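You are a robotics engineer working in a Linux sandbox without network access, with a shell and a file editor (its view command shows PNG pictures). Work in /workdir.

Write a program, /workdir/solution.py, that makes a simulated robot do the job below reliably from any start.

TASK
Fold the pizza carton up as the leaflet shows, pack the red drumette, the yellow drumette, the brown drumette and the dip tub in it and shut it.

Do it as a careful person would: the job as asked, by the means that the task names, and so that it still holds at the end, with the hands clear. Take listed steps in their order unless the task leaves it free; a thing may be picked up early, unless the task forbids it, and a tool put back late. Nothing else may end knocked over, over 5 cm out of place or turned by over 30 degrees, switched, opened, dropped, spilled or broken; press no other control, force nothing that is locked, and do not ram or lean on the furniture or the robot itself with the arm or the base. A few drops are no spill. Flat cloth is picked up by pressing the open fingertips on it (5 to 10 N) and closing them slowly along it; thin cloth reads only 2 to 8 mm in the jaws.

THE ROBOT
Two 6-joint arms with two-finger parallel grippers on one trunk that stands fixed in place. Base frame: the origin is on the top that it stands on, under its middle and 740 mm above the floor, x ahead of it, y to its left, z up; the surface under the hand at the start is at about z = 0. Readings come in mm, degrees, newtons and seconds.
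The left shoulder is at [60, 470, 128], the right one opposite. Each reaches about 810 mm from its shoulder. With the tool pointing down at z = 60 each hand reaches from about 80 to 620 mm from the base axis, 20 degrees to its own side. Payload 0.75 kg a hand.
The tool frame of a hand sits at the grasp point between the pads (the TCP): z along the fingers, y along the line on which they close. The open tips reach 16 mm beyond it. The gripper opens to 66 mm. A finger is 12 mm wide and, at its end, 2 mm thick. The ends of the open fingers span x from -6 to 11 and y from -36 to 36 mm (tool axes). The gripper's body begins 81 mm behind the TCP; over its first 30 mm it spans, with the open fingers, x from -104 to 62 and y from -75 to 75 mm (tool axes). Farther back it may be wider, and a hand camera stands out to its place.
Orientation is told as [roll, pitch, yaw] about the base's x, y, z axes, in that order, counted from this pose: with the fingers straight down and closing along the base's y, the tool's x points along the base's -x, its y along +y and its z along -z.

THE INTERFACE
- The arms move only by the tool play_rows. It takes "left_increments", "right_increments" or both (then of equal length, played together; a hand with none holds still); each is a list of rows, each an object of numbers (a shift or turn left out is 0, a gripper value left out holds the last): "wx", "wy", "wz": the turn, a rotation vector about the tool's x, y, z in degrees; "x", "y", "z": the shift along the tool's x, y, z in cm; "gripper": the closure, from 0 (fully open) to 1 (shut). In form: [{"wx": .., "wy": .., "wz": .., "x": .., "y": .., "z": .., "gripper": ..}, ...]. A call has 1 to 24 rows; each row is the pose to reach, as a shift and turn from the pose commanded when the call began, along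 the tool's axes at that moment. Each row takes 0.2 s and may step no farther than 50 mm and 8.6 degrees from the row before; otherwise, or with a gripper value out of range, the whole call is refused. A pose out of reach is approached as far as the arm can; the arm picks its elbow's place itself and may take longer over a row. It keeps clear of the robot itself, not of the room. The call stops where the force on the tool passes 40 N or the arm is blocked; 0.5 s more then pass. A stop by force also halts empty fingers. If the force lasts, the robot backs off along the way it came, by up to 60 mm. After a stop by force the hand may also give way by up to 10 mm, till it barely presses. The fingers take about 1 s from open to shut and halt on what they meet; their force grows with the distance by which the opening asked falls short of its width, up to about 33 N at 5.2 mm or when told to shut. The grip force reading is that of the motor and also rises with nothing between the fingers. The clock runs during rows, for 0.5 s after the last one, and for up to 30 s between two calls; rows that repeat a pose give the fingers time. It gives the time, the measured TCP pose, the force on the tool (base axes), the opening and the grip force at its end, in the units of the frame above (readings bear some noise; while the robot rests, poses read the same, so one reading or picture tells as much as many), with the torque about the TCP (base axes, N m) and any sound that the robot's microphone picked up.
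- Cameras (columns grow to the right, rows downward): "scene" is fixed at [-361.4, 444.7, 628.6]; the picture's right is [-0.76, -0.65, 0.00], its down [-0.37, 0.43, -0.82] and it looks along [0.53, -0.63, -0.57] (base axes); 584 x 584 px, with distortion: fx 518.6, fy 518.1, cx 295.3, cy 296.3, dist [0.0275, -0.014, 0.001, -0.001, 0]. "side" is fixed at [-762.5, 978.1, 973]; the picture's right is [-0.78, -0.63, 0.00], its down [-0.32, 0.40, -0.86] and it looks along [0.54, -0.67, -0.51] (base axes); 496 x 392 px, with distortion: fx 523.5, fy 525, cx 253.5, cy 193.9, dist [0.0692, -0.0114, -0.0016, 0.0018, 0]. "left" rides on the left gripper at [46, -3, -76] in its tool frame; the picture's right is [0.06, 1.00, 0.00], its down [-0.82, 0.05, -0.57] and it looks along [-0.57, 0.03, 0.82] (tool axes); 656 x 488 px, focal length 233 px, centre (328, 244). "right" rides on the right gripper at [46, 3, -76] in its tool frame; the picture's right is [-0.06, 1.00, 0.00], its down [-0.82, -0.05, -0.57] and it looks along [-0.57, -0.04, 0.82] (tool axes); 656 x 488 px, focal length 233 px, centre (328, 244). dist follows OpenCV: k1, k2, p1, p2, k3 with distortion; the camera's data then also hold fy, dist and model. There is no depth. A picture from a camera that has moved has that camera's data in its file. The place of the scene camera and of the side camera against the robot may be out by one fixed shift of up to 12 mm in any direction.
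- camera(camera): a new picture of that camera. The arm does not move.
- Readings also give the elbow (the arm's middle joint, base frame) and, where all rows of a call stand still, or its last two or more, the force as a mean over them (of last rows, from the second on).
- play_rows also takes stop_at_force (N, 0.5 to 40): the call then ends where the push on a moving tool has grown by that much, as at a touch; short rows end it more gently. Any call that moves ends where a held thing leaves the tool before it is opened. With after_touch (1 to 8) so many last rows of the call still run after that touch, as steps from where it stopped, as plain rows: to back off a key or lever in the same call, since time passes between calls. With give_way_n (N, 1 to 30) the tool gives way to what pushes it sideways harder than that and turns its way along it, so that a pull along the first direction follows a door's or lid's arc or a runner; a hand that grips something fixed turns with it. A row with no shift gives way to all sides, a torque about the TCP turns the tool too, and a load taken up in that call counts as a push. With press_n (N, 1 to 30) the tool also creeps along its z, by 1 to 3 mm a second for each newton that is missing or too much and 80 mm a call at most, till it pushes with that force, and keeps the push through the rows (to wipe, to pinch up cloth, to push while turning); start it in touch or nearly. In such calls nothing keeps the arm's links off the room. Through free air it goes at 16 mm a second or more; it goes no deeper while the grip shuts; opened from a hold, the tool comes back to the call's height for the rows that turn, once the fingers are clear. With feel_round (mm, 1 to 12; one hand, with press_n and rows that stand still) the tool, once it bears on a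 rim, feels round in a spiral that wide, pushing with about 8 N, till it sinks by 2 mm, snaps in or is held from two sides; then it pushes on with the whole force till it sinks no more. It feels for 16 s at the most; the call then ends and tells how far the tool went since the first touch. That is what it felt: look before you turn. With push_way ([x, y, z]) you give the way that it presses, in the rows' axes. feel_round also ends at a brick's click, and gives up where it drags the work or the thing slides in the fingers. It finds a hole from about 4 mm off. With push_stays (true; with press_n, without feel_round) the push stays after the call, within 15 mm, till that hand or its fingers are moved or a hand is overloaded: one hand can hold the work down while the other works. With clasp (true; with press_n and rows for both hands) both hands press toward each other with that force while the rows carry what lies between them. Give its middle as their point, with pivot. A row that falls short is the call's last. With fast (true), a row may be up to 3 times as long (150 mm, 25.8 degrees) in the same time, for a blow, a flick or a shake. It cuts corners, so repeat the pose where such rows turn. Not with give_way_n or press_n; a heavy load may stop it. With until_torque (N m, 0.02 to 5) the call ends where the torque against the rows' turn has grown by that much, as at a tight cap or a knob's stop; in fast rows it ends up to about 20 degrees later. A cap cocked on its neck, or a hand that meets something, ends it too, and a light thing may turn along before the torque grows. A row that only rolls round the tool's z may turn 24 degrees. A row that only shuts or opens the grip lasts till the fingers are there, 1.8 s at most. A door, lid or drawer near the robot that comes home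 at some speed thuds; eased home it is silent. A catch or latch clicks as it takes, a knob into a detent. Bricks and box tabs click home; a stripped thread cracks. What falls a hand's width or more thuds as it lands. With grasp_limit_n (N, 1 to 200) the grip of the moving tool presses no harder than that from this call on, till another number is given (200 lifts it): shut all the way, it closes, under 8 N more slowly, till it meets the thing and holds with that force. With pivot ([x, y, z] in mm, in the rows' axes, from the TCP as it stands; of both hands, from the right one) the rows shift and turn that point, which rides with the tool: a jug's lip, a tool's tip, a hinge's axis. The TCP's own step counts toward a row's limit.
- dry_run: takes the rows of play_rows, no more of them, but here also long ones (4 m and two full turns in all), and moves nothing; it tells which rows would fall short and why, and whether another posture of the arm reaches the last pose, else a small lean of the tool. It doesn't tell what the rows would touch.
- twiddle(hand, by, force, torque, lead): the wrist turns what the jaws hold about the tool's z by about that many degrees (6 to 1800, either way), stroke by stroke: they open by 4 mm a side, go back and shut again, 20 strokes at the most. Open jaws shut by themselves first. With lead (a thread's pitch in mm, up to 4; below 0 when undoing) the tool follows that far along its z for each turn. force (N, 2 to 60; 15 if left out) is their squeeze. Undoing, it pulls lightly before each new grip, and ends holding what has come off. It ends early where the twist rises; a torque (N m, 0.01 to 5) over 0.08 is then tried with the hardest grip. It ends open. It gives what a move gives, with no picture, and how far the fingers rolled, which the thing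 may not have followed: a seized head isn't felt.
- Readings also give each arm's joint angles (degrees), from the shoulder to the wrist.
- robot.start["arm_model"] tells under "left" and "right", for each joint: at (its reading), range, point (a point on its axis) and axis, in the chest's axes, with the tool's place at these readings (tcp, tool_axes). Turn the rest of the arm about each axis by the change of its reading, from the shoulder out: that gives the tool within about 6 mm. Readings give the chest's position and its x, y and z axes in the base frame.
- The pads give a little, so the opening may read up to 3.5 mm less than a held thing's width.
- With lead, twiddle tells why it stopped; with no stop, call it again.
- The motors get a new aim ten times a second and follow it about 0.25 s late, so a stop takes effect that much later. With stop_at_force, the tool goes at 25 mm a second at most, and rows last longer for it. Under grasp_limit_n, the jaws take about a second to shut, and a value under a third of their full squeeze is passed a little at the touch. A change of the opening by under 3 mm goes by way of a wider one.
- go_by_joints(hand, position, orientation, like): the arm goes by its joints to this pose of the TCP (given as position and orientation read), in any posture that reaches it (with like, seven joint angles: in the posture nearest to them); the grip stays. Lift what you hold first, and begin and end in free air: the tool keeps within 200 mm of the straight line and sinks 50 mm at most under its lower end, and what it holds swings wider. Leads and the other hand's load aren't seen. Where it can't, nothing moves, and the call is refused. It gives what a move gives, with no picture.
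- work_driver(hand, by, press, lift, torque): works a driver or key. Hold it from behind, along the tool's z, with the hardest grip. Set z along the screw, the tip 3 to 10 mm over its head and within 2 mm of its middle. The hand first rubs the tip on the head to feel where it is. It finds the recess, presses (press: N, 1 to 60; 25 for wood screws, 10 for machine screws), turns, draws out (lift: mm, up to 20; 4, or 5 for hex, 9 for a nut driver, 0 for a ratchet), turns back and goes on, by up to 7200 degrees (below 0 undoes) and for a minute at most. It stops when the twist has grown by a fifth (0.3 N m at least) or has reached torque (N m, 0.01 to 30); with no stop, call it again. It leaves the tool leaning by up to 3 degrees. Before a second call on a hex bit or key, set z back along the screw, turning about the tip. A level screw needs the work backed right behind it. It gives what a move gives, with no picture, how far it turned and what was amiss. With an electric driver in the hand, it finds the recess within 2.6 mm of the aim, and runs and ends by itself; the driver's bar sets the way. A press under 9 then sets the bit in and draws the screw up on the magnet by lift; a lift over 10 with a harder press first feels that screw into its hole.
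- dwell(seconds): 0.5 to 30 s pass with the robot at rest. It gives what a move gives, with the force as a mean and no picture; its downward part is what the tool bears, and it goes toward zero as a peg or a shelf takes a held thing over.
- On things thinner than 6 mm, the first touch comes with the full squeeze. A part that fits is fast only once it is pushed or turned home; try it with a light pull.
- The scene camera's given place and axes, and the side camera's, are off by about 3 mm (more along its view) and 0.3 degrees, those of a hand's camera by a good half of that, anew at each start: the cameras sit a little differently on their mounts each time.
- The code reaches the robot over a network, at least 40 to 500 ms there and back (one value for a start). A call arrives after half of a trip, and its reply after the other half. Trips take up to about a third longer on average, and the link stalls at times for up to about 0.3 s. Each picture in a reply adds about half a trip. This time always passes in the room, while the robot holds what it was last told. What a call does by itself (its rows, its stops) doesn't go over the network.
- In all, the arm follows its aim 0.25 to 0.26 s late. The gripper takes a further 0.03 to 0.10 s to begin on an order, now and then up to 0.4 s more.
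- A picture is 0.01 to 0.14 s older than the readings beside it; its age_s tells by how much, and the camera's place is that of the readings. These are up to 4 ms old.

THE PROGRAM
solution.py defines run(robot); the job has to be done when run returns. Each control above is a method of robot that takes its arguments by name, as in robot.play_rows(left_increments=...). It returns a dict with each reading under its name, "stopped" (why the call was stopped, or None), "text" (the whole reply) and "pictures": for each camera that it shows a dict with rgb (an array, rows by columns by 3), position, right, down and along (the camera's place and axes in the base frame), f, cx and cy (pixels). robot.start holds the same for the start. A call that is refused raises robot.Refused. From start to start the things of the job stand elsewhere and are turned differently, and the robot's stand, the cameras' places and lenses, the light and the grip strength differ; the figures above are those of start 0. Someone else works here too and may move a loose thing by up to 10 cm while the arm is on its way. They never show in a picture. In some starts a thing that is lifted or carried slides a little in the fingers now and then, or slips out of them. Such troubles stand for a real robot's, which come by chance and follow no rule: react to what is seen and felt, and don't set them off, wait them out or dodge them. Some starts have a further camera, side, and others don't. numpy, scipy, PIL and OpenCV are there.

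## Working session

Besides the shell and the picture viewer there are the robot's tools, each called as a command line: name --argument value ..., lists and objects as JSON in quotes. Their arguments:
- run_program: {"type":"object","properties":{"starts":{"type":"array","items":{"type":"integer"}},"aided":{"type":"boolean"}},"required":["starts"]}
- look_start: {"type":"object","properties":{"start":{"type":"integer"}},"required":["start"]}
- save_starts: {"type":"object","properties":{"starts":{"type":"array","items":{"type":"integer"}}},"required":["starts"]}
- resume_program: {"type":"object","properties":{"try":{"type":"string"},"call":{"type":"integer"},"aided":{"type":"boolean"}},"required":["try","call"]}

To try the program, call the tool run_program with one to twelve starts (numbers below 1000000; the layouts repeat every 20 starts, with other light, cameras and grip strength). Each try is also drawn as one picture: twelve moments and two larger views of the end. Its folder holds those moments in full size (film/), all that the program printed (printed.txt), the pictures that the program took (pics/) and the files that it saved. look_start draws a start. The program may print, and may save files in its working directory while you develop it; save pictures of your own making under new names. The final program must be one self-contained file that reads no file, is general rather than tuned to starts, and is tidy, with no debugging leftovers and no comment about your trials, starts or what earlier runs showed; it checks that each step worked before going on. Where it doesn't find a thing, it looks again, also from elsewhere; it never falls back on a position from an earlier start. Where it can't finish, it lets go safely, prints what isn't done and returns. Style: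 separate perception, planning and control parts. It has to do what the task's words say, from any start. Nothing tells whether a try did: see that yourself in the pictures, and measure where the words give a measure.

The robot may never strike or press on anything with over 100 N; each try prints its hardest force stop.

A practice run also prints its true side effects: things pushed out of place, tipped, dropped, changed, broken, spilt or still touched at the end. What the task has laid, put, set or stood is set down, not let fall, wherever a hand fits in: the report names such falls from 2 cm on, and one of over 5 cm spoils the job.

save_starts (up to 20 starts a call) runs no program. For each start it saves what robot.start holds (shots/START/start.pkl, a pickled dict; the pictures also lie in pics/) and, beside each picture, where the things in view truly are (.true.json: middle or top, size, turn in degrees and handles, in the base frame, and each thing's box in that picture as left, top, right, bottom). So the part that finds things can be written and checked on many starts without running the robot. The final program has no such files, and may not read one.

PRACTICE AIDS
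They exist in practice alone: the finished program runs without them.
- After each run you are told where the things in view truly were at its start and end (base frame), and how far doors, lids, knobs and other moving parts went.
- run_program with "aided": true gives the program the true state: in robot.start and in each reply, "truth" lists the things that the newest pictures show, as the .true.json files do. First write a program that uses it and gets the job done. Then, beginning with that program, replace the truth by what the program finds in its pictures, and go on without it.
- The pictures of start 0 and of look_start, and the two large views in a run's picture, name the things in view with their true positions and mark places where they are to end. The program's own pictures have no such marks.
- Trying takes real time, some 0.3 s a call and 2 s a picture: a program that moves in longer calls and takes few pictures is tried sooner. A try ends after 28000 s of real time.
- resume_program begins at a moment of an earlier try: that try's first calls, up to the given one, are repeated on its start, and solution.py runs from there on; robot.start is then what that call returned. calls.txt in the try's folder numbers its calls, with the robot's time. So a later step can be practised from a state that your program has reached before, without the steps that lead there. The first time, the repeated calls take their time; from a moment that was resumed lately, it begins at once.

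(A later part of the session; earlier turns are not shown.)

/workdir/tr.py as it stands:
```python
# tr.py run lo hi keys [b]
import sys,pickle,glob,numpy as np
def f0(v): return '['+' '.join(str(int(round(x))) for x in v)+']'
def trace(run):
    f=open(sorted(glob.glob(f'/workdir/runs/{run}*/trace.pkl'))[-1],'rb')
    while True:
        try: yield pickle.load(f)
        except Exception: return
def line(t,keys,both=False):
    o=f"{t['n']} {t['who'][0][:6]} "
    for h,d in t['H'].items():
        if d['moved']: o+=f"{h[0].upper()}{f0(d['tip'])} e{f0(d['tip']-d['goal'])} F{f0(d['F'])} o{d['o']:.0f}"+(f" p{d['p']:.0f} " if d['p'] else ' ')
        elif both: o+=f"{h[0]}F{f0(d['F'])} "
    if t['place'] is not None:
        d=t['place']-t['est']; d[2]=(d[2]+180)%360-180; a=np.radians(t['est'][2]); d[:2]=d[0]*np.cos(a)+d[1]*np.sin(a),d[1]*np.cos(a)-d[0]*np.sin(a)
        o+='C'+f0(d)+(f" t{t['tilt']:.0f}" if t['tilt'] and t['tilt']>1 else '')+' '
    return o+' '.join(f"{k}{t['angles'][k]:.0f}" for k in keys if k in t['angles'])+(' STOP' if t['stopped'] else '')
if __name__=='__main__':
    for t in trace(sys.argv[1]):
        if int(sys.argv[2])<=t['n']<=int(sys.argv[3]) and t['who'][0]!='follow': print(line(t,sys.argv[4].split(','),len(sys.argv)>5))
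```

```bash
cd /workdir; for s in 63 66 71 72 75 60 73 74 76 77; do echo "== $s"; cat runs/098_start$s/log.txt | sed -E 's/[0-9]+ (dip|red|yel|bro|dis)(\[[^]]*\])?; //g' | cut -c1-2600; echo; done
```

```text
== 63
lea dip red[-11 -5 28] bro dis yel; >[210 -205 179]; r[-1,20]; PRINT right side: stopped in row 4 (right hand): force 40 N ; 64 RS12; 78 RS26; 90 RS39; 99 RS69; r[1,20]; 113 LS13; 126 LS29; 138 LS37; 148 LS67; >[225 -190 135]; l[0,20]LS; 169 RFE74 LS62(68); r[-90,20]RS; 182 LS70; 193 RS78; 198 RS68 LFE79(1); l[-1,42,58]LS 0.62; 201 LFE79(1); 206 LS86 LFE2; 215 WT33 LS75; 223 LS88; 232 LS75; >[240 -160 135]; l[-1,42,58]RS; 249 RS91; 258 RS69; 266 RS92; 275 RS69; END front wall: no success in 4 tries; done ['LFE'] 275 638s cpu 83; 

== 66
lea dip red[3 3 -8] yel[-2 4 -2] bro dis; r[1,20] 0.44; >[15 -175 163]; 81 LS9; r[1,-20]; 94 LS27; 106 LS37; 119 LS68; >[210 185 245]; l[1,20]; 156 RS12; 168 RS25; 180 RS64; >[225 155 275]; r[-90,0]LS; 201 RFE71; l[-90,0]RS; 214 LFE69; l[-1,-42,58]RS; 224 RS90; 233 FW48 WT22 RS66; l[-1,-1]RS; 243 WT23(16) RS86 RFE71(87); ! 254 click, click; 259 FW89 WT90 IW90 RFE90 LS88 LFE90; lNone; >[195 140 275]; r[0,20]LS; 291 RBE87; l[0,0]RS; 304 LBE85; l[1,-25]; 321 RW9; l[1,0]; 334 RW25; 346 RW40; 355 RW67; 369 RW95; 384 LW11; 397 LW28; 409 LW39; 418 LW69; 433 LW96; l[-1,0]; 449 FL13; 462 FL27; 475 FL64; >[240 80 325] 0.62; l[-1,-50]res 0.62; END back wall: no success in 4 tries; done ['FL'] 543 1194s cpu 133; 

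== 71
lea[4 3 0] dip red yel bro dis; r[1,-20]; 46 LS12; 58 LS26; 70 LS41; 80 LS67; >[165 -220 150]; r[-1,20]; 104 RS9; 116 RS27; 128 RS39; 137 RS70; l[45,20]LS; 149 RS63 RFE73 LS60(68); r[-90,0]RS; 162 LFE74; >[150 -220 165]; >[165 -190 205]; l[-1,-42,58]RS 0.62; 200 RS89; 209 FW49 WT25(19) RS69 LS68; >[135 -145 205]; 212 WT25(19); 217 WT25(19); l[-1,-1]RS; 219 WT26(19); 224 WT27(19) RS91 RFE78(87); ! 236 click, click; ! 237 row 1 (row 1: the arm can't take that pose from this posture; short by; PRINT inner wall: left hand out of reach, approached as far as the arm can; 244 FW48(90)? WT26(80)? IW-0(99)? RFE82(90) LS90 LFE97(90); 249 FW88 WT57(80) IW117 LFE97(90); lNone; 252 WT57(80) LFE99(90); 258 WT90 IW90 RFE90 LFE90; r[0,0]FW; 270 RBE85; r[-45,0]FW; 284 LBE86; r[1,0]; 351 FL11; 373 FL26; 394 FL36; >[90 -175 220]; r[1,0]; 416 FL47; >[75 -190 240]; r[-1,-25]; PRINT left wing: stopped in row 1 (right hand): force 43 N ; >[60 -190 255]; r[-1,0]; 489 LW8; 502 LW24; 514 LW36; 523 LW68; 539 LW99; r[1,25]; 553 RW10; r[1,0]; 567 RW28; 583 RW41; 594 RW68; 609 RW93; >[150 -115 205]; r[1,50]res; 633 BW29; r[0] 0.31; l[0] 0.50; >[150 -115 210]; l[0]; r[60]; r[-40,90,25,50]; 710 BW88 LID62 FL56 RW87(94) q0.9; 722 LID92? FL88? 34s; 726 LID99(90); done ['LID'] 728 1508s cpu 188; 

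== 72
7 err[-12 -3 -1]; lea[7 5 0] dip red[0 -5 -4] yel[-1 -4 7] bro dis; >[120 -205 160]; 48 surprise[-14 -28 0]; r[1,20]; 72 LS13; 84 LS30; 97 LS44; 107 LS69; >[120 -205 155]; r[-1,20]; 131 RS11; 144 RS27; 156 RS40; 165 RS70; >[150 -175 125]; l[-90,0]LS; 184 RFE74; r[-90,0]RS; 197 LFE73; l[-1,42,58]RS; 206 RS89; 215 FW47 WT23 RS70; >[210 -160 140]; l[1,1]LS; 231 WT14 LS89 LFE71(86); ! 243 click, click; 248 FW89 WT89 IW89 RS89 RFE90 LFE90; rNone; >[210 -130 180]; r[-90,0]FW; 281 RBE85; r[-90,0]RS; 294 LBE86; >[210 -115 190]; r[1,0]; 316 FL10; 329 FL28; 342 FL42; >[210 -70 190]; r[1,0]; 366 LW8; >[210 -70 190]; r[1,0]; 386 LW26; 399 LW40; 408 LW68; 423 LW98; r[-1,-25] 0.69; PRINT right wing: stopped in row 2 (right hand): force 42 N ; 453 RW9; r[-1,0]; 467 RW29 LBE80(86); 469 LBE80(86); 480 RW43 LBE79(86); 482 LBE79(86); 490 RW69; 507 RW95; r[1,50]res; 524 BW27; >[225 -70 175]; l[0]; PRINT red drumette: the red drumette doesn't stay put; PRINT red drumette: the red drumette doesn't stay put; PRINT red drumette: the red drumette doesn't stay put; 578 FL36(42); PRINT red drumette: the red drumette doesn't stay put; PRINT red drumette: the red drumette doesn't stay put; 601 FL35(42); PRINT red drumette: the red drumette doesn't stay put; 611 FL35(42) LBE87; PRINT red drumette: the red drumette doesn't stay put; 624 FL35(42); END red drumette: no success in 7 tries; done ['BW'] 624 1168s cpu 107; 

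== 75
lea dip red[4 6 0] yel bro[5 1 8] dis; >[90 -130 179]; r[1,-20]; 56 LS10; 70 LS26; 82 LS37; 93 LS69; >[60 35 85]; l[-1,-50]; 114 RS11; >[60 35 90]; l[-1,-50]; 136 RS26; 148 RS39; 157 RS69; l[-45,20]LS; 170 RS61 RFE79; r[-90,0]RS; 183 LFE72; l[1,42,58]LS 0.44; 206 LS90 LW11; 215 FW50 WT12 LS69; >[120 -10 85]; 224 RS69; l[-1,1]LS; 233 LS91 LFE83 LW7(0); ! 245 click, click; ! 246 row 1 (row 1: the arm can't take that pose from this posture; short by; PRINT inner wall: left hand out of reach, approached as far as the arm can; 253 FW51(90) WT13(80)? IW0(99)? RS89 RFE83(90) LFE95 51s; 258 FW96(90) WT22(80)? IW2(99)? RFE94; 261 FW98(90) WT21(80)? IW0(99)?; 265 FW98(90) WT21(80)? IW0(99)?; 270 WT22(80)? IW-1(99)?; 282 FW89 WT90 IW90; lNone; >[195 5 90]; l[90,0]LS; 313 RBE89; r[-90,20]RS; 328 LBE89; >[195 35 140]; r[-1,0]; r[1,0]; 365 LW14; r[-1,0]; 381 RBE81 LW25; 395 LW38; r[-1,-25]; 405 LW68; 420 LW92; >[195 50 160]; r[-1,25]; 447 RW9; r[-1,0] 0.56; 461 RW24; 475 RW37; 484 RW69; 499 RW94; >[225 5 140]; r[1,0]; 524 FL10; 536 FL24; 558 FL36; 568 FL43; >[225 -10 130] 0.49; r[-1,50]res 0.48; 593 BW28; l[0] 0.31; l[300] 0.44; >[225 -10 135]; r[40,180,18,90]; 654 RBE88; 663 BW87 LID61 FL57; 675 LID91 FL69(90); done ['LID'] 677 1337s cpu 173; 

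== 60
lea dip red[-9 -4 -4] yel bro[-1 -2 -5] dis; r[1,-20]; 45 LS11; 57 LS29; 69 LS40; 79 LS66; >[120 -190 150]; r[-1,20]; 101 RS9; 114 RS26; 126 RS38; 136 RS68; r[-90,0]RS; 149 LFE69; >[165 -175 135]; l[-45,0]LS; 169 RFE71; l[-1,0,58]RS 0.56; 178 RS90; 187 FW50 WT14 RS67; >[210 -160 140]; 191 LS58; l[1,1]LS; 203 LS86 LFE71(87); 223 FW69 WT84? IW8(52)? RS85 RFE69(86)? LFE71(86)?; 227 FW54 WT38(50)? IW54? RS71 RFE69(78)? LS70; 230 WT47? RFE71(78)? LFE71(80); 233 WT41(50)? IW59(49)? RFE69(78)?; 238 RFE70(77) LS87 LFE79(87); 256 FW55(70) WT80? IW99? RS43(62) RFE81(102)? LFE90? err[19 -28 0] surprise[42 -45 -6] q0.6 85s; 261 WT41? IW51(44)? RS57 LS67 LFE75 surprise[-26 68 -10]; 264 WT37(46)? IW52(44)? RS72(59) RFE70(83); >[210 -130 135]; 266 WT40(46)? IW58(44)? RS58 RFE70(83) LFE79(73); 271 WT36(46)? IW54(44)? RS68; l[1,1]LS; 274 WT35(46)? IW53(44)?; 279 WT43? LS89 LFE74(87); PRINT inner wall: stopped in row 21 (left hand): the arm was blocked; the commanded pose is now ; 290 RFE81(75)? LS71; 296 RFE86(75); 299 RFE87(75); 302 RFE87(75); 307 RFE87(74) LS88 LFE70(86); ! 324 the held thing left the tool; the commanded pose is now the measured o; 327 FW98(54) WT83? IW102? RFE93(74) LS68 LFE90(75)?; 332 FW48 WT16(32)? IW57(44)? RFE73 LFE71; 336 WT26? IW52(44)? RFE88(72); 339 WT38(32)? IW45? RFE86(72); 344 WT21(32)? IW53(44)? RFE71 LS85 LFE71(85); 363 FW89 WT80? IW99? RS90 RFE90? LFE90?; rNone; ! 375 click, click; 380 WT89 IW89; >[210 -100 160]; r[0,0]FW; 390 WT76; 395 WT90; 400 RBE83; r[-90,0]RS; 413 LBE86; r[-1,-25]; >[240 -85 170]; r[-1,0]; 464 RW8; >[240 -85 170]; r[-1,0]; 504 surprise[24 -8 2]; >[240 -85 170]; r[-1,0]; 531 RW23; 550 RW38; >[255 -85 170]; r[-1,0]; 576 RW71; PRINT right wing: stopped in row 10 (right hand): force 42 N ; 595 RW95; >[255 -85 170]; r[1,0]; 621 LW11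; 634 LW25; 647 LW41; 662 LW63; 676 LW94; >[255 -100 180]; r[1,0]; 697 FL11; 712 FL28; 728 FL40; r[1,50]res; 745 BW30; >[255 -100 180]; l[0]; r[40,180,25,130]; 826 BW91 LID58 FL51?; 838 LID90 FL88? RBE82(90) 40s; done ['LID'] 840 2249s cpu 428; 

== 73
7 err[-7 -18 0]; 11 err[-6 -20 0]; 15 err[-5 -18 0]; lea[10 1 2] dip red[3 -5 4] yel[-44 -34 -2] bro[-40 -31 -11] dis[-42 -23 1]; >[60 -205 184]; r[1,20]; 66 surprise[-23 -7 2]; 69 q1.0; 80 surprise[-24 -10 3] q1.0; 83 q1.0; 95 surprise[-24 -11 4]; >[30 -220 192]; r[1,20]; >[30 -205 191]; r[1,20]; 151 surprise[-22 -11 3]; 165 surprise[-21 -12 3]; 179 surprise[-22 -14 3]; >[15 -220 199]; r[1,20]; 203 surprise[-20 -11 4]; 218 surprise[-19 -12 3]; >[15 -235 200]; r[1,20] 0.38; >[15 -220 199]; r[1,20]; END left side: no success in 12 tries; done [] 287 1056s cpu 386; 

== 74
lea[5 4 0] dip red[-5 -6 -2] yel[1 2 6] bro[2 0 -8] dis; >[105 -175 206]; r[1,-20]; 48 LS10; 61 LS26; 74 LS39; r[1,20]; 84 LS71; >[90 -160 215]; r[-1,20]; 115 RS11; 129 RS26; >[120 -160 215]; r[1,20]; 177 RS35; >[135 -160 215]; r[1,20]; 193 RS68; l[45,0]RS; 206 LFE77; >[165 -205 215]; r[90,0]LS; 229 RFE71; >[195 -220 210]; l[-1,-42,58]RS; 244 RS87; 253 FW46 WT29(15) RS65; >[105 -160 210]; 256 WT24(15); 261 WT23(14); l[-1,-1]RS 0.67; 263 WT22(14); 268 WT22(14) RS88 RFE74(86); ! 278 click, click; ! 279 row 1 (row 1: the arm can't take that pose from this posture; short by; PRINT inner wall: left hand out of reach, approached as far as the arm can; 286 FW47(90)? WT21(80)? IW11(99)? RFE80(90) LS83 LFE83(90); 291 FW50(90)? WT17(80)? IW5(99)? RFE74(90) LFE79(90) q0.7; 294 FW90 WT17(80)? IW4(99)? RFE77(90) LFE81(90); >[120 -160 225]; 297 WT17(80)? IW4(99)? RFE77(90) LFE81(90); 302 WT28(80)? IW5(99)? RFE77(90) LFE80(90); l[-1,-1]RS; 304 WT28(80)? IW5(99)? RFE77(90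) LFE80(90); 309 WT27(80)? IW111? RFE80(90) LFE79(90); 321 WT92 IW92 RFE90 LFE91; rNone; r[0,0]FW; 339 LS90; 344 RBE86; >[120 -160 230]; r[-90,0]FW; 414 LBE85; r[-1,-25]; 431 LW12; >[120 -175 235]; r[-1,-25]; 451 LW28; 463 LW38; 472 LW70; 486 LW96; r[1,0]; 516 FL10; 529 FL25; >[90 -175 230]; r[1,0]; 559 FL38; >[120 -160 230]; r[1,25]; 581 RW12; r[1,0]; 595 RW28; 606 RW42; 615 RW66; 630 RW92; >[135 -115 205]; r[1,50]res; 654 BW30; >[120 -130 215]; l[0]; r[0]; r[240]; >[135 -130 210]; r[-40,90,25,50]; 735 BW87 LID65 FL53 q1.0; 747 LID83(93) FL88? q0.9 32s; >[135 -130 205]; 761 LID92 FL72(87) 35s; done ['LID'] 763 1507s cpu 232; 

== 76
lea[5 -2 0] dip red yel bro dis; >[210 -190 189]; 47 surprise[-28 -1 -6]; r[-1,20]; 60 RS10; 72 RS25; 85 RS37; 94 RS69; r[1,20]; 108 LS11; 122 LS29; 134 LS38; 145 LS69; >[255 -85 185]; l[-45,0]LS; 164 RFE75; l[-45,0]RS; 177 LFE74; l[-1,-42,58]RS; 185 RS92; 194 FW50 WT24 RS69; >[225 -55 190]; l[-1,-1]RS; 209 RS92 RFE74(87); ! 219 click, click; 224 FW90 WT89 IW89 RFE90 LS88 LFE90; lNone; r[-90,0]LS; 247 RBE83; r[-45,0]RS; 261 LBE87; r[1,0] 0.56; >[225 -70 180]; 278 RW8; r[-1,0]; 296 RW23; 309 RW38; 320 RW69; 334 RW92; r[1,0]; 349 LW10; 363 LW23; 375 LW35; 386 LW67; 399 LW92; >[240 -70 180]; r[1,0]; 421 FL11; 437 FL27; 451 FL38; r[1,50]res 0.60; 467 BW29; l[0]; r[-40,0,18,90]; 530 BW92 LID56 FL56 q1.0; 543 LID91 FL78(88) 43s; done ['LID'] 546 1125s cpu 138; 

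== 77
lea[5 -2 0] dip red[0 -5 -4] yel bro dis; r[1,20]; 35 LS11; 48 LS27; 60 LS38; 69 LS71; >[195 -205 180]; r[-1,20]; 101 RS9; 114 RS25; 127 RS39; 137 RS69; l[90,20]LS; 144 LS81; 149 RFE66 LS69; >[195 -190 180]; l[90,20]RS; 169 LFE66; l[-1,0,58]RS; 177 RS89; 186 FW48 WT18 RS69; >[165 -145 205]; l[-1,-1]RS; 201 RS87 RFE88; ! 211 click, click; 216 FW88 WT90 IW90 LS90 LFE91; lNone; r[45,0]FW; 242 RBE84; r[-45,0]FW; 256 LBE86; >[225 -130 185]; r[1,25]; 280 LW11; 293 LW27; 305 LW38; 315 LW68; 329 LW97; >[255 -115 180]; r[1,0]; >[255 -115 180]; r[1,0]; >[255 -115 180]; r[1,0]; PRINT flap: stopped in row 2 (right hand): force 46 N ; END flap: no success in 10 tries; done ['LW'] 594 995s cpu 82; 
```

```bash
cd /workdir && python3 tr.py 098_start63 169 216 LS,RS,LFE,FW,WT b; echo; python3 tr.py 098_start66 462 520 FL,LID,BW b
```

```text
173 take_h L[96 -3 25] e[-3 -3 0] F[3 -3 1] o2 rF[-2 -1 0] C[-5 1 0] LS68 RS72 FW0 WT-0
174 _hold L[95 -3 25] e[-3 -3 0] F[4 -4 10] o2 p7 rF[-2 -1 0] C[-5 1 0] LS68 RS73 FW0 WT-0
178 fold_e lF[3 0 11] R[-69 -116 42] e[0 0 -41] F[0 0 -2] o0 C[2 -3 4] LS116 RS72 LFE2 FW-0 WT-0
179 fold_e lF[3 -2 9] R[-69 -116 81] e[0 0 -2] F[0 1 -3] o0 C[2 -3 4] LS74 RS73 LFE1 FW0 WT-0
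180 let_go L[116 -1 77] e[-2 -1 2] F[-2 2 -1] o26 rF[1 -1 -3] C[2 -3 4] LS74 RS70 LFE1 FW0 WT-0
189 take_h L[97 -1 22] e[-1 -1 -2] F[2 -1 3] o2 rF[-1 0 0] C[-1 -1 0] LS74 RS75 FW0 WT-0
190 _hold L[96 -1 22] e[-1 -1 -2] F[-2 3 16] o2 p7 rF[-1 0 -1] C[-1 -1 0] LS74 RS76 FW0 WT-0
194 fold_e lF[1 -6 10] R[-73 -116 44] e[-4 0 -39] F[-1 0 -1] o0 C[-7 -18 5] LS116 RS74 LFE2 FW0 WT1
195 fold_e lF[1 -4 10] R[-72 -115 81] e[-3 0 -2] F[-1 -1 -2] o0 C[-7 -18 5] LS77 RS74 LFE2 FW0 WT1
196 let_go L[109 0 76] e[-1 -1 0] F[0 0 -3] o26 rF[0 -1 -4] C[-7 -18 5] LS77 RS69 LFE1 FW0 WT1
202 take_h lF[-2 0 1] R[-95 1 25] e[0 1 0] F[2 3 10] o2 C[1 2 0] LS79 RS69 LFE1 FW0 WT1
203 _hold lF[-2 1 0] R[-90 0 26] e[1 0 1] F[0 0 9] o2 p7 C[0 1 0] LS90 RS69 LFE1 FW0 WT1
207 lift_f L[41 -179 21] e[-1 -1 -1] F[-1 -2 4] o60 R[-91 -2 51] e[1 0 -3] F[0 -1 -4] o2 C[-1 -1 0] t7 LS84 RS69 LFE1 FW0 WT1
208 lift_f L[40 -155 21] e[-2 -3 -2] F[6 -3 1] o60 rF[-1 0 -4] C[-2 0 1] t7 LS84 RS69 LFE1 FW2 WT1
209 lift_f lF[4 -1 1] R[-95 -1 25] e[1 -1 0] F[-1 0 6] o2 p12 C[-1 4 1] LS82 RS69 LFE1 FW2 WT3
210 lift_f L[41 -23 86] e[-1 102 -3] F[5 -3 0] o60 rF[1 -1 11] C[0 4 2] LS80 RS69 LFE1 FW1 WT36
211 lift_f L[42 -126 88] e[0 -1 -1] F[-7 3 0] o60 rF[1 1 11] C[0 4 2] LS80 RS69 LFE1 FW1 WT36
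212 rise L[42 -125 137] e[0 0 -1] F[0 0 -2] o60 rF[0 2 12] C[0 4 2] LS80 RS69 LFE1 FW1 WT36
213 let_go lF[1 0 -2] R[-102 18 72] e[1 0 -2] F[0 -1 -3] o26 C[0 4 2] LS77 RS69 LFE1 FW1 WT36

465 land L[-2 315 2] e[-2 0 -2] F[0 1 7] o41 p5 rF[0 0 1] C[3 3 0] FL28 LID-0 BW-0
466 _meet_ L[-2 315 3] e[-2 0 -1] F[0 3 14] o41 p10 rF[0 0 0] C[3 3 0] FL28 LID-0 BW-0
467 bear L[-2 315 2] e[-2 0 -2] F[3 5 20] o41 p12 rF[0 -1 0] C[3 3 0] FL28 LID-0 BW-0
468 _roll_ L[-2 314 3] e[-2 1 -1] F[3 5 7] o32 p12 rF[0 0 0] C[3 2 0] FL32 LID-0 BW-0
469 _roll_ L[-3 310 8] e[-3 2 0] F[5 9 12] o29 p19 rF[-1 1 0] C[2 -1 0] FL47 LID-0 BW-0
470 _roll_ L[-4 305 11] e[-4 2 1] F[5 9 14] o28 p22 rF[0 0 0] C[3 -4 0] FL59 LID0 BW-0
471 _roll_ L[-4 302 14] e[-4 2 2] F[5 9 17] o28 p25 rF[-1 0 0] C[3 -5 0] FL71 LID-0 BW-0
472 _roll_ L[-4 289 5] e[-4 -7 -9] F[-2 -6 20] o4 p25 rF[0 0 0] C[2 -6 0] FL125 LID-0 BW-0
473 _roll_ L[-1 328 76] e[-1 -1 0] F[-4 -5 -1] o65 rF[0 0 0] C[2 -7 0] FL66 LID-0 BW0
478 take_h L[90 -1 24] e[-2 -1 -2] F[-2 0 5] o2 rF[0 0 0] C[-2 4 0] BW0
479 slide L[162 178 25] e[-2 -1 0] F[-6 -3 -1] o2 rF[0 0 0] C[102 111 51] BW-0
480 let_go L[162 179 75] e[-2 0 -3] F[0 1 -2] o26 rF[0 0 0] C[102 111 51] BW-0
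487 land lF[2 0 1] R[-42 10 5] e[-2 0 2] F[-1 0 16] o12 p5 C[3 2 0] BW0
488 rest_o lF[2 -1 1] R[-41 9 3] e[-1 -1 0] F[-1 2 6] o12 p7 C[4 2 0] BW0
489 bear lF[2 0 0] R[-41 9 3] e[-1 -1 0] F[-2 4 9] o12 p10 C[4 1 0] BW0
492 raise_ L[48 151 202] e[-2 -79 20] F[-5 1 -3] o56 rF[-3 4 7] C[3 2 0] BW0
493 raise_ L[51 146 205] e[1 -84 23] F[6 -1 2] o56 rF[-1 2 7] C[3 2 0] BW0
494 raise_ L[49 231 182] e[-1 0 0] F[-6 0 -2] o56 rF[-1 2 6] C[3 2 0] BW0
495 rise L[49 231 231] e[-1 1 -1] F[-6 -2 -2] o56 rF[-2 2 6] C[3 2 0] BW0
496 let_go lF[-6 -1 -2] R[-41 -6 50] e[0 1 -2] F[-3 7 -1] o26 C[2 1 0] BW0
502 land lF[3 0 1] R[-39 11 4] e[1 1 1] F[0 0 10] o12 p5 C[3 2 0] BW0
503 rest_o lF[4 0 1] R[-39 11 3] e[1 1 0] F[0 -1 7] o12 p7 C[3 2 0] BW0
504 bear lF[3 -1 2] R[-39 11 3] e[1 1 0] F[1 -1 10] o12 p9 C[3 2 0] BW0
507 raise_ L[50 152 203] e[0 -79 21] F[-4 1 -3] o56 rF[0 0 9] C[3 1 0] BW0
508 raise_ L[49 146 205] e[-1 -84 23] F[7 -1 2] o56 rF[1 -2 12] C[3 1 0] BW0
509 raise_ L[49 231 182] e[-1 1 0] F[-6 -1 -2] o56 rF[0 -2 10] C[3 1 0] BW0
510 rise L[48 231 229] e[-2 1 -2] F[-5 -1 -2] o56 rF[0 -2 11] C[3 1 0] BW0
511 let_go lF[-6 -1 -3] R[-40 -8 51] e[0 0 -1] F[-3 6 0] o26 C[0 1 0] BW-0
517 land lF[4 1 1] R[-38 11 4] e[2 1 1] F[0 1 10] o12 p5 C[4 2 0] BW0
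518 rest_o lF[4 0 2] R[-38 11 3] e[2 1 0] F[2 -3 7] o12 p7 C[4 2 0] BW0
519 bear lF[4 0 2] R[-38 11 3] e[2 1 0] F[0 -2 8] o12 p9 C[3 2 0] BW0
520 bear lF[3 0 1] R[-38 11 3] e[2 1 0] F[-1 3 14] o12 p11 C[3 2 0] BW0
```

```bash
cd /workdir && python3 tr.py 098_start77 335 440 FL,LID
```

```text
339 land R[2 324 4] e[2 1 -1] F[0 -1 2] o45 p5 C[-1 -2 1] FL0 LID0
340 land R[4 324 3] e[4 1 -3] F[-1 1 2] o45 p9 C[-1 -2 1] FL0 LID0
341 land R[5 324 2] e[5 1 -4] F[0 0 1] o45 p13 C[-1 -2 1] FL0 LID0
342 land R[6 324 1] e[6 1 -3] F[1 -1 12] o45 p15 C[-1 -2 1] FL0 LID0
343 _meet_ R[2 311 4] e[2 1 -2] F[2 1 0] o45 p6 C[-1 -8 1] FL0 LID0
344 _meet_ R[4 312 2] e[4 2 -3] F[1 1 6] o45 p18 C[-1 -9 1] FL0 LID-0
345 bear R[4 312 2] e[4 2 -3] F[-3 -2 12] o45 p27 C[-1 -9 1] FL0 LID-0
346 bear R[4 312 2] e[4 2 -3] F[-4 0 20] o45 p36 C[-1 -9 1] FL0 LID-0
347 bear R[4 312 2] e[4 2 -3] F[-7 0 23] o45 p39 C[-1 -9 1] FL0 LID-0
348 bear R[4 312 2] e[4 2 -3] F[-6 0 29] o45 p41 C[-1 -9 1] FL0 LID-0
349 bear R[4 312 2] e[4 2 -3] F[-5 1 30] o45 p39 C[-1 -9 1] FL0 LID-0
350 bear R[4 312 2] e[4 2 -3] F[-3 0 25] o45 p37 C[-1 -9 1] FL0 LID-0
351 _meet_ R[4 312 2] e[4 2 -3] F[-3 0 26] o45 p37 C[-1 -9 1] FL0 LID-0
352 _meet_ R[4 312 3] e[4 2 -3] F[-3 0 24] o45 p37 C[-1 -9 1] FL0 LID-0
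353 _roll_ R[5 309 3] e[5 1 -3] F[-3 -5 22] o35 p37 C[-1 -8 1] FL0 LID-0
354 _roll_ R[7 302 4] e[7 2 -5] F[0 -2 14] o11 p40 C[0 -5 1] FL0 LID-0
355 _roll_ R[1 325 79] e[1 0 0] F[-1 -1 -3] o66 C[0 -5 1] FL0 LID0
360 land R[2 324 5] e[2 1 -1] F[0 0 3] o45 p5 C[-2 -3 1] FL0 LID0
361 land R[3 324 4] e[3 1 -3] F[0 1 2] o45 p9 C[-2 -3 1] FL0 LID0
362 land R[5 324 2] e[5 2 -4] F[-1 -1 1] o45 p13 C[-2 -3 1] FL0 LID0
363 land R[6 324 2] e[6 2 -3] F[-1 0 4] o45 p15 C[-2 -3 1] FL0 LID0
364 land R[6 324 2] e[6 2 -3] F[0 0 14] o45 p15 C[-2 -3 1] FL0 LID0
365 _meet_ R[4 311 4] e[4 1 -2] F[3 1 -1] o45 p6 C[-2 -8 1] FL0 LID-0
366 _meet_ R[5 312 2] e[5 2 -4] F[2 1 8] o45 p18 C[-2 -8 1] FL0 LID-0
367 bear R[5 312 2] e[5 2 -4] F[0 1 11] o45 p27 C[-2 -8 1] FL0 LID-0
368 bear R[5 312 2] e[5 2 -4] F[-1 0 16] o45 p36 C[-2 -8 1] FL0 LID-0
369 bear R[5 312 2] e[5 2 -4] F[-7 -1 20] o45 p42 C[-2 -8 1] FL0 LID-0
370 bear R[5 312 2] e[5 2 -4] F[-7 -1 24] o45 p45 C[-2 -8 1] FL0 LID-0
371 _meet_ R[5 312 2] e[5 2 -4] F[-4 -1 33] o45 p45 C[-2 -8 1] FL0 LID-0
372 bear R[5 312 2] e[5 2 -4] F[-3 -1 25] o45 p41 C[-2 -8 1] FL0 LID-0
373 _meet_ R[5 312 2] e[5 2 -4] F[-2 1 33] o45 p41 C[-2 -8 1] FL0 LID-0
374 bear R[5 312 2] e[5 2 -4] F[-1 0 23] o45 p37 C[-2 -8 1] FL0 LID-0
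375 _meet_ R[6 312 3] e[6 2 -4] F[-1 1 29] o45 p37 C[-2 -8 1] FL0 LID-0
376 _roll_ R[7 308 3] e[7 0 -4] F[-1 -6 16] o27 p37 C[0 -3 1] FL0 LID0
377 _roll_ R[8 300 3] e[8 4 -7] F[-2 -2 14] o0 p43 C[1 3 1] FL0 LID0
378 _roll_ R[1 326 79] e[1 1 -1] F[0 0 -3] o66 C[1 1 1] FL0 LID0
383 land R[3 324 7] e[3 1 0] F[0 1 2] o46 p5 C[-2 -2 1] FL0 LID0
384 land R[4 324 5] e[4 1 -2] F[-2 -1 2] o46 p9 C[-2 -2 1] FL0 LID0
385 land R[5 324 4] e[5 1 -4] F[1 0 3] o46 p13 C[-2 -2 1] FL0 LID0
386 land R[6 324 2] e[6 2 -4] F[-2 1 3] o46 p15 C[-2 -2 1] FL0 LID0
387 land R[6 324 2] e[6 1 -4] F[0 1 7] o46 p15 C[-2 -2 1] FL0 LID0
388 _meet_ R[6 310 4] e[6 1 -3] F[2 1 -2] o46 p6 C[-2 -9 1] FL0 LID0
389 _meet_ R[7 312 2] e[7 2 -5] F[3 1 3] o45 p18 C[-2 -9 1] FL0 LID-0
390 bear R[7 312 2] e[7 2 -5] F[-1 1 10] o45 p27 C[-2 -9 1] FL0 LID-0
391 bear R[7 312 2] e[7 2 -5] F[-2 1 13] o46 p36 C[-2 -9 1] FL0 LID-0
392 bear R[7 312 2] e[7 2 -5] F[-4 0 21] o46 p44 C[-2 -9 1] FL0 LID-0
393 bear R[7 312 2] e[7 3 -5] F[-6 -1 24] o46 p47 C[-2 -9 1] FL0 LID-0
394 _meet_ R[8 312 2] e[8 2 -5] F[-3 -1 28] o46 p47 C[-2 -9 1] FL0 LID-0
395 _meet_ R[7 312 2] e[7 2 -5] F[-2 0 35] o45 p47 C[-2 -9 1] FL0 LID-0
396 bear R[7 312 3] e[7 2 -5] F[-1 0 26] o45 p42 C[-2 -9 1] FL0 LID-0
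397 _roll_ R[8 308 3] e[8 0 -5] F[0 -6 18] o34 p42 C[-1 -7 1] FL0 LID-0
398 _roll_ R[11 302 3] e[11 3 -8] F[0 -3 14] o7 p46 C[1 1 1] FL0 LID0
399 _roll_ R[1 324 80] e[1 -1 -1] F[0 1 -3] o66 C[1 2 1] FL0 LID0
404 land R[3 323 6] e[3 1 -2] F[0 -1 3] o46 p5 C[-1 -3 1] FL0 LID0
405 land R[4 323 5] e[4 1 -2] F[0 1 1] o46 p9 C[-1 -3 1] FL0 LID0
406 land R[7 324 4] e[7 1 -4] F[0 0 2] o46 p13 C[-1 -3 1] FL0 LID0
407 land R[8 323 2] e[8 0 -5] F[0 0 2] o46 p15 C[-1 -3 1] FL0 LID0
408 land R[8 323 2] e[8 0 -4] F[-1 -1 4] o46 p15 C[-1 -3 1] FL0 LID0
409 land R[7 323 2] e[7 0 -3] F[1 -1 7] o46 p15 C[-1 -3 1] FL0 LID-0
410 _meet_ R[5 311 5] e[5 1 -3] F[1 1 -3] o45 p6 C[-2 -7 1] FL0 LID0
411 _meet_ R[7 312 3] e[7 2 -4] F[2 1 0] o45 p18 C[-2 -7 1] FL0 LID0
412 bear R[7 312 2] e[7 2 -5] F[-2 1 7] o45 p27 C[-2 -7 1] FL0 LID-0
413 bear R[7 312 2] e[7 2 -5] F[-2 1 13] o45 p36 C[-2 -7 1] FL0 LID-0
414 bear R[7 312 2] e[7 2 -5] F[-5 0 19] o46 p44 C[-1 -7 1] FL0 LID-0
415 bear R[7 312 2] e[7 2 -5] F[-4 0 21] o46 p48 C[-1 -7 1] FL0 LID-0
416 bear R[7 312 2] e[7 2 -5] F[-8 0 26] o46 p51 C[-1 -7 1] FL0 LID-0
417 _meet_ R[7 312 2] e[7 2 -5] F[-4 0 35] o46 p51 C[-1 -7 1] FL0 LID-0
418 bear R[7 312 3] e[7 2 -5] F[-2 0 19] o46 p46 C[-1 -7 1] FL0 LID-0
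419 bear R[7 312 3] e[7 2 -5] F[-6 0 23] o46 p50 C[-1 -7 1] FL0 LID-0
420 bear R[7 312 2] e[7 2 -5] F[-5 -2 31] o46 p52 C[-1 -7 1] FL0 LID-0
421 bear R[7 312 2] e[7 2 -5] F[-4 0 31] o45 p49 C[-1 -7 1] FL0 LID-0
422 bear R[7 312 2] e[7 2 -5] F[-2 0 28] o45 p46 C[-1 -7 1] FL0 LID-0
423 _meet_ R[7 312 2] e[7 2 -6] F[-2 0 33] o46 p46 C[-1 -7 1] FL0 LID-0
424 bear R[7 312 2] e[7 2 -5] F[-1 0 29] o46 p42 C[-1 -7 1] FL0 LID-0
425 bear R[7 312 2] e[7 2 -5] F[1 2 30] o45 p40 C[-1 -7 1] FL0 LID-0
426 bear R[7 312 3] e[7 2 -5] F[0 2 23] o45 p38 C[-1 -7 1] FL0 LID-0
427 bear R[7 312 3] e[7 2 -5] F[-1 1 21] o45 p40 C[-1 -7 1] FL0 LID-0
428 bear R[7 312 3] e[7 2 -5] F[-4 0 23] o46 p43 C[-1 -7 1] FL0 LID-0
429 bear R[7 312 3] e[7 2 -5] F[-4 -1 27] o46 p45 C[-1 -7 1] FL0 LID-0
430 _meet_ R[7 312 3] e[7 2 -6] F[1 0 34] o46 p45 C[-1 -7 1] FL0 LID-0
431 bear R[7 312 3] e[7 2 -5] F[0 0 25] o45 p40 C[-1 -7 1] FL0 LID-0
432 _roll_ R[8 309 3] e[8 1 -5] F[1 -6 16] o32 p40 C[0 -4 1] FL0 LID0
433 _roll_ R[11 303 3] e[11 4 -9] F[-2 -2 7] o0 p46 C[1 7 1] FL0 LID0
434 _roll_ R[0 324 80] e[0 0 -1] F[0 0 -2] o66 C[1 7 1] FL0 LID-0
439 land R[3 323 5] e[3 0 -3] F[1 1 1] o45 p5 C[-1 -2 1] FL0 LID-0
440 land R[5 323 4] e[5 1 -4] F[-2 0 2] o45 p9 C[-1 -2 1] FL0 LID-0
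```

```bash
cd /workdir && cat vw.py; ls runs/098_start66 | grep rec_0[45] | tail -12; python3 vw.py 098_start66 491 498:left 498:scene 543:left
```

```text
# vw.py run n[:cam] ... -> tmp/m.png  (scene pictures are cropped round the carton)
import sys; from rec import *
run=sys.argv[1]; ims=[]; labs=[]
for a in sys.argv[2:]:
    if '_' in a: run=a; continue
    n,_,cam=a.partition(':'); r=load(f'/workdir/runs/{run}/rec_{int(n):04d}.pkl')
    for k,p in r['pics'].items():
        if cam and k[0]!=cam: continue
        im=p['rgb']
        if k=='scene':
            d=np.array([*r['place'][:2],25])-p['position']; u=p['cx']+p['f']*(d@p['right'])/(d@p['along']); v=p['cy']+p['f']*(d@p['down'])/(d@p['along'])
            u,v=int(np.clip(u-122,0,584-244)),int(np.clip(v-92,0,584-184)); im=cv2.resize(im[v:v+184,u:u+244],(656,488),interpolation=cv2.INTER_CUBIC)
        ims.append(im); labs.append(f'{run[-2:]} {n} {k}')
sheet(ims,3 if len(ims)>4 else 2,0.75,labels=labs)
rec_0486.pkl
rec_0491.pkl
rec_0498.pkl
rec_0501.pkl
rec_0506.pkl
rec_0513.pkl
rec_0516.pkl
rec_0522.pkl
rec_0529.pkl
rec_0532.pkl
rec_0536.pkl
rec_0543.pkl
```

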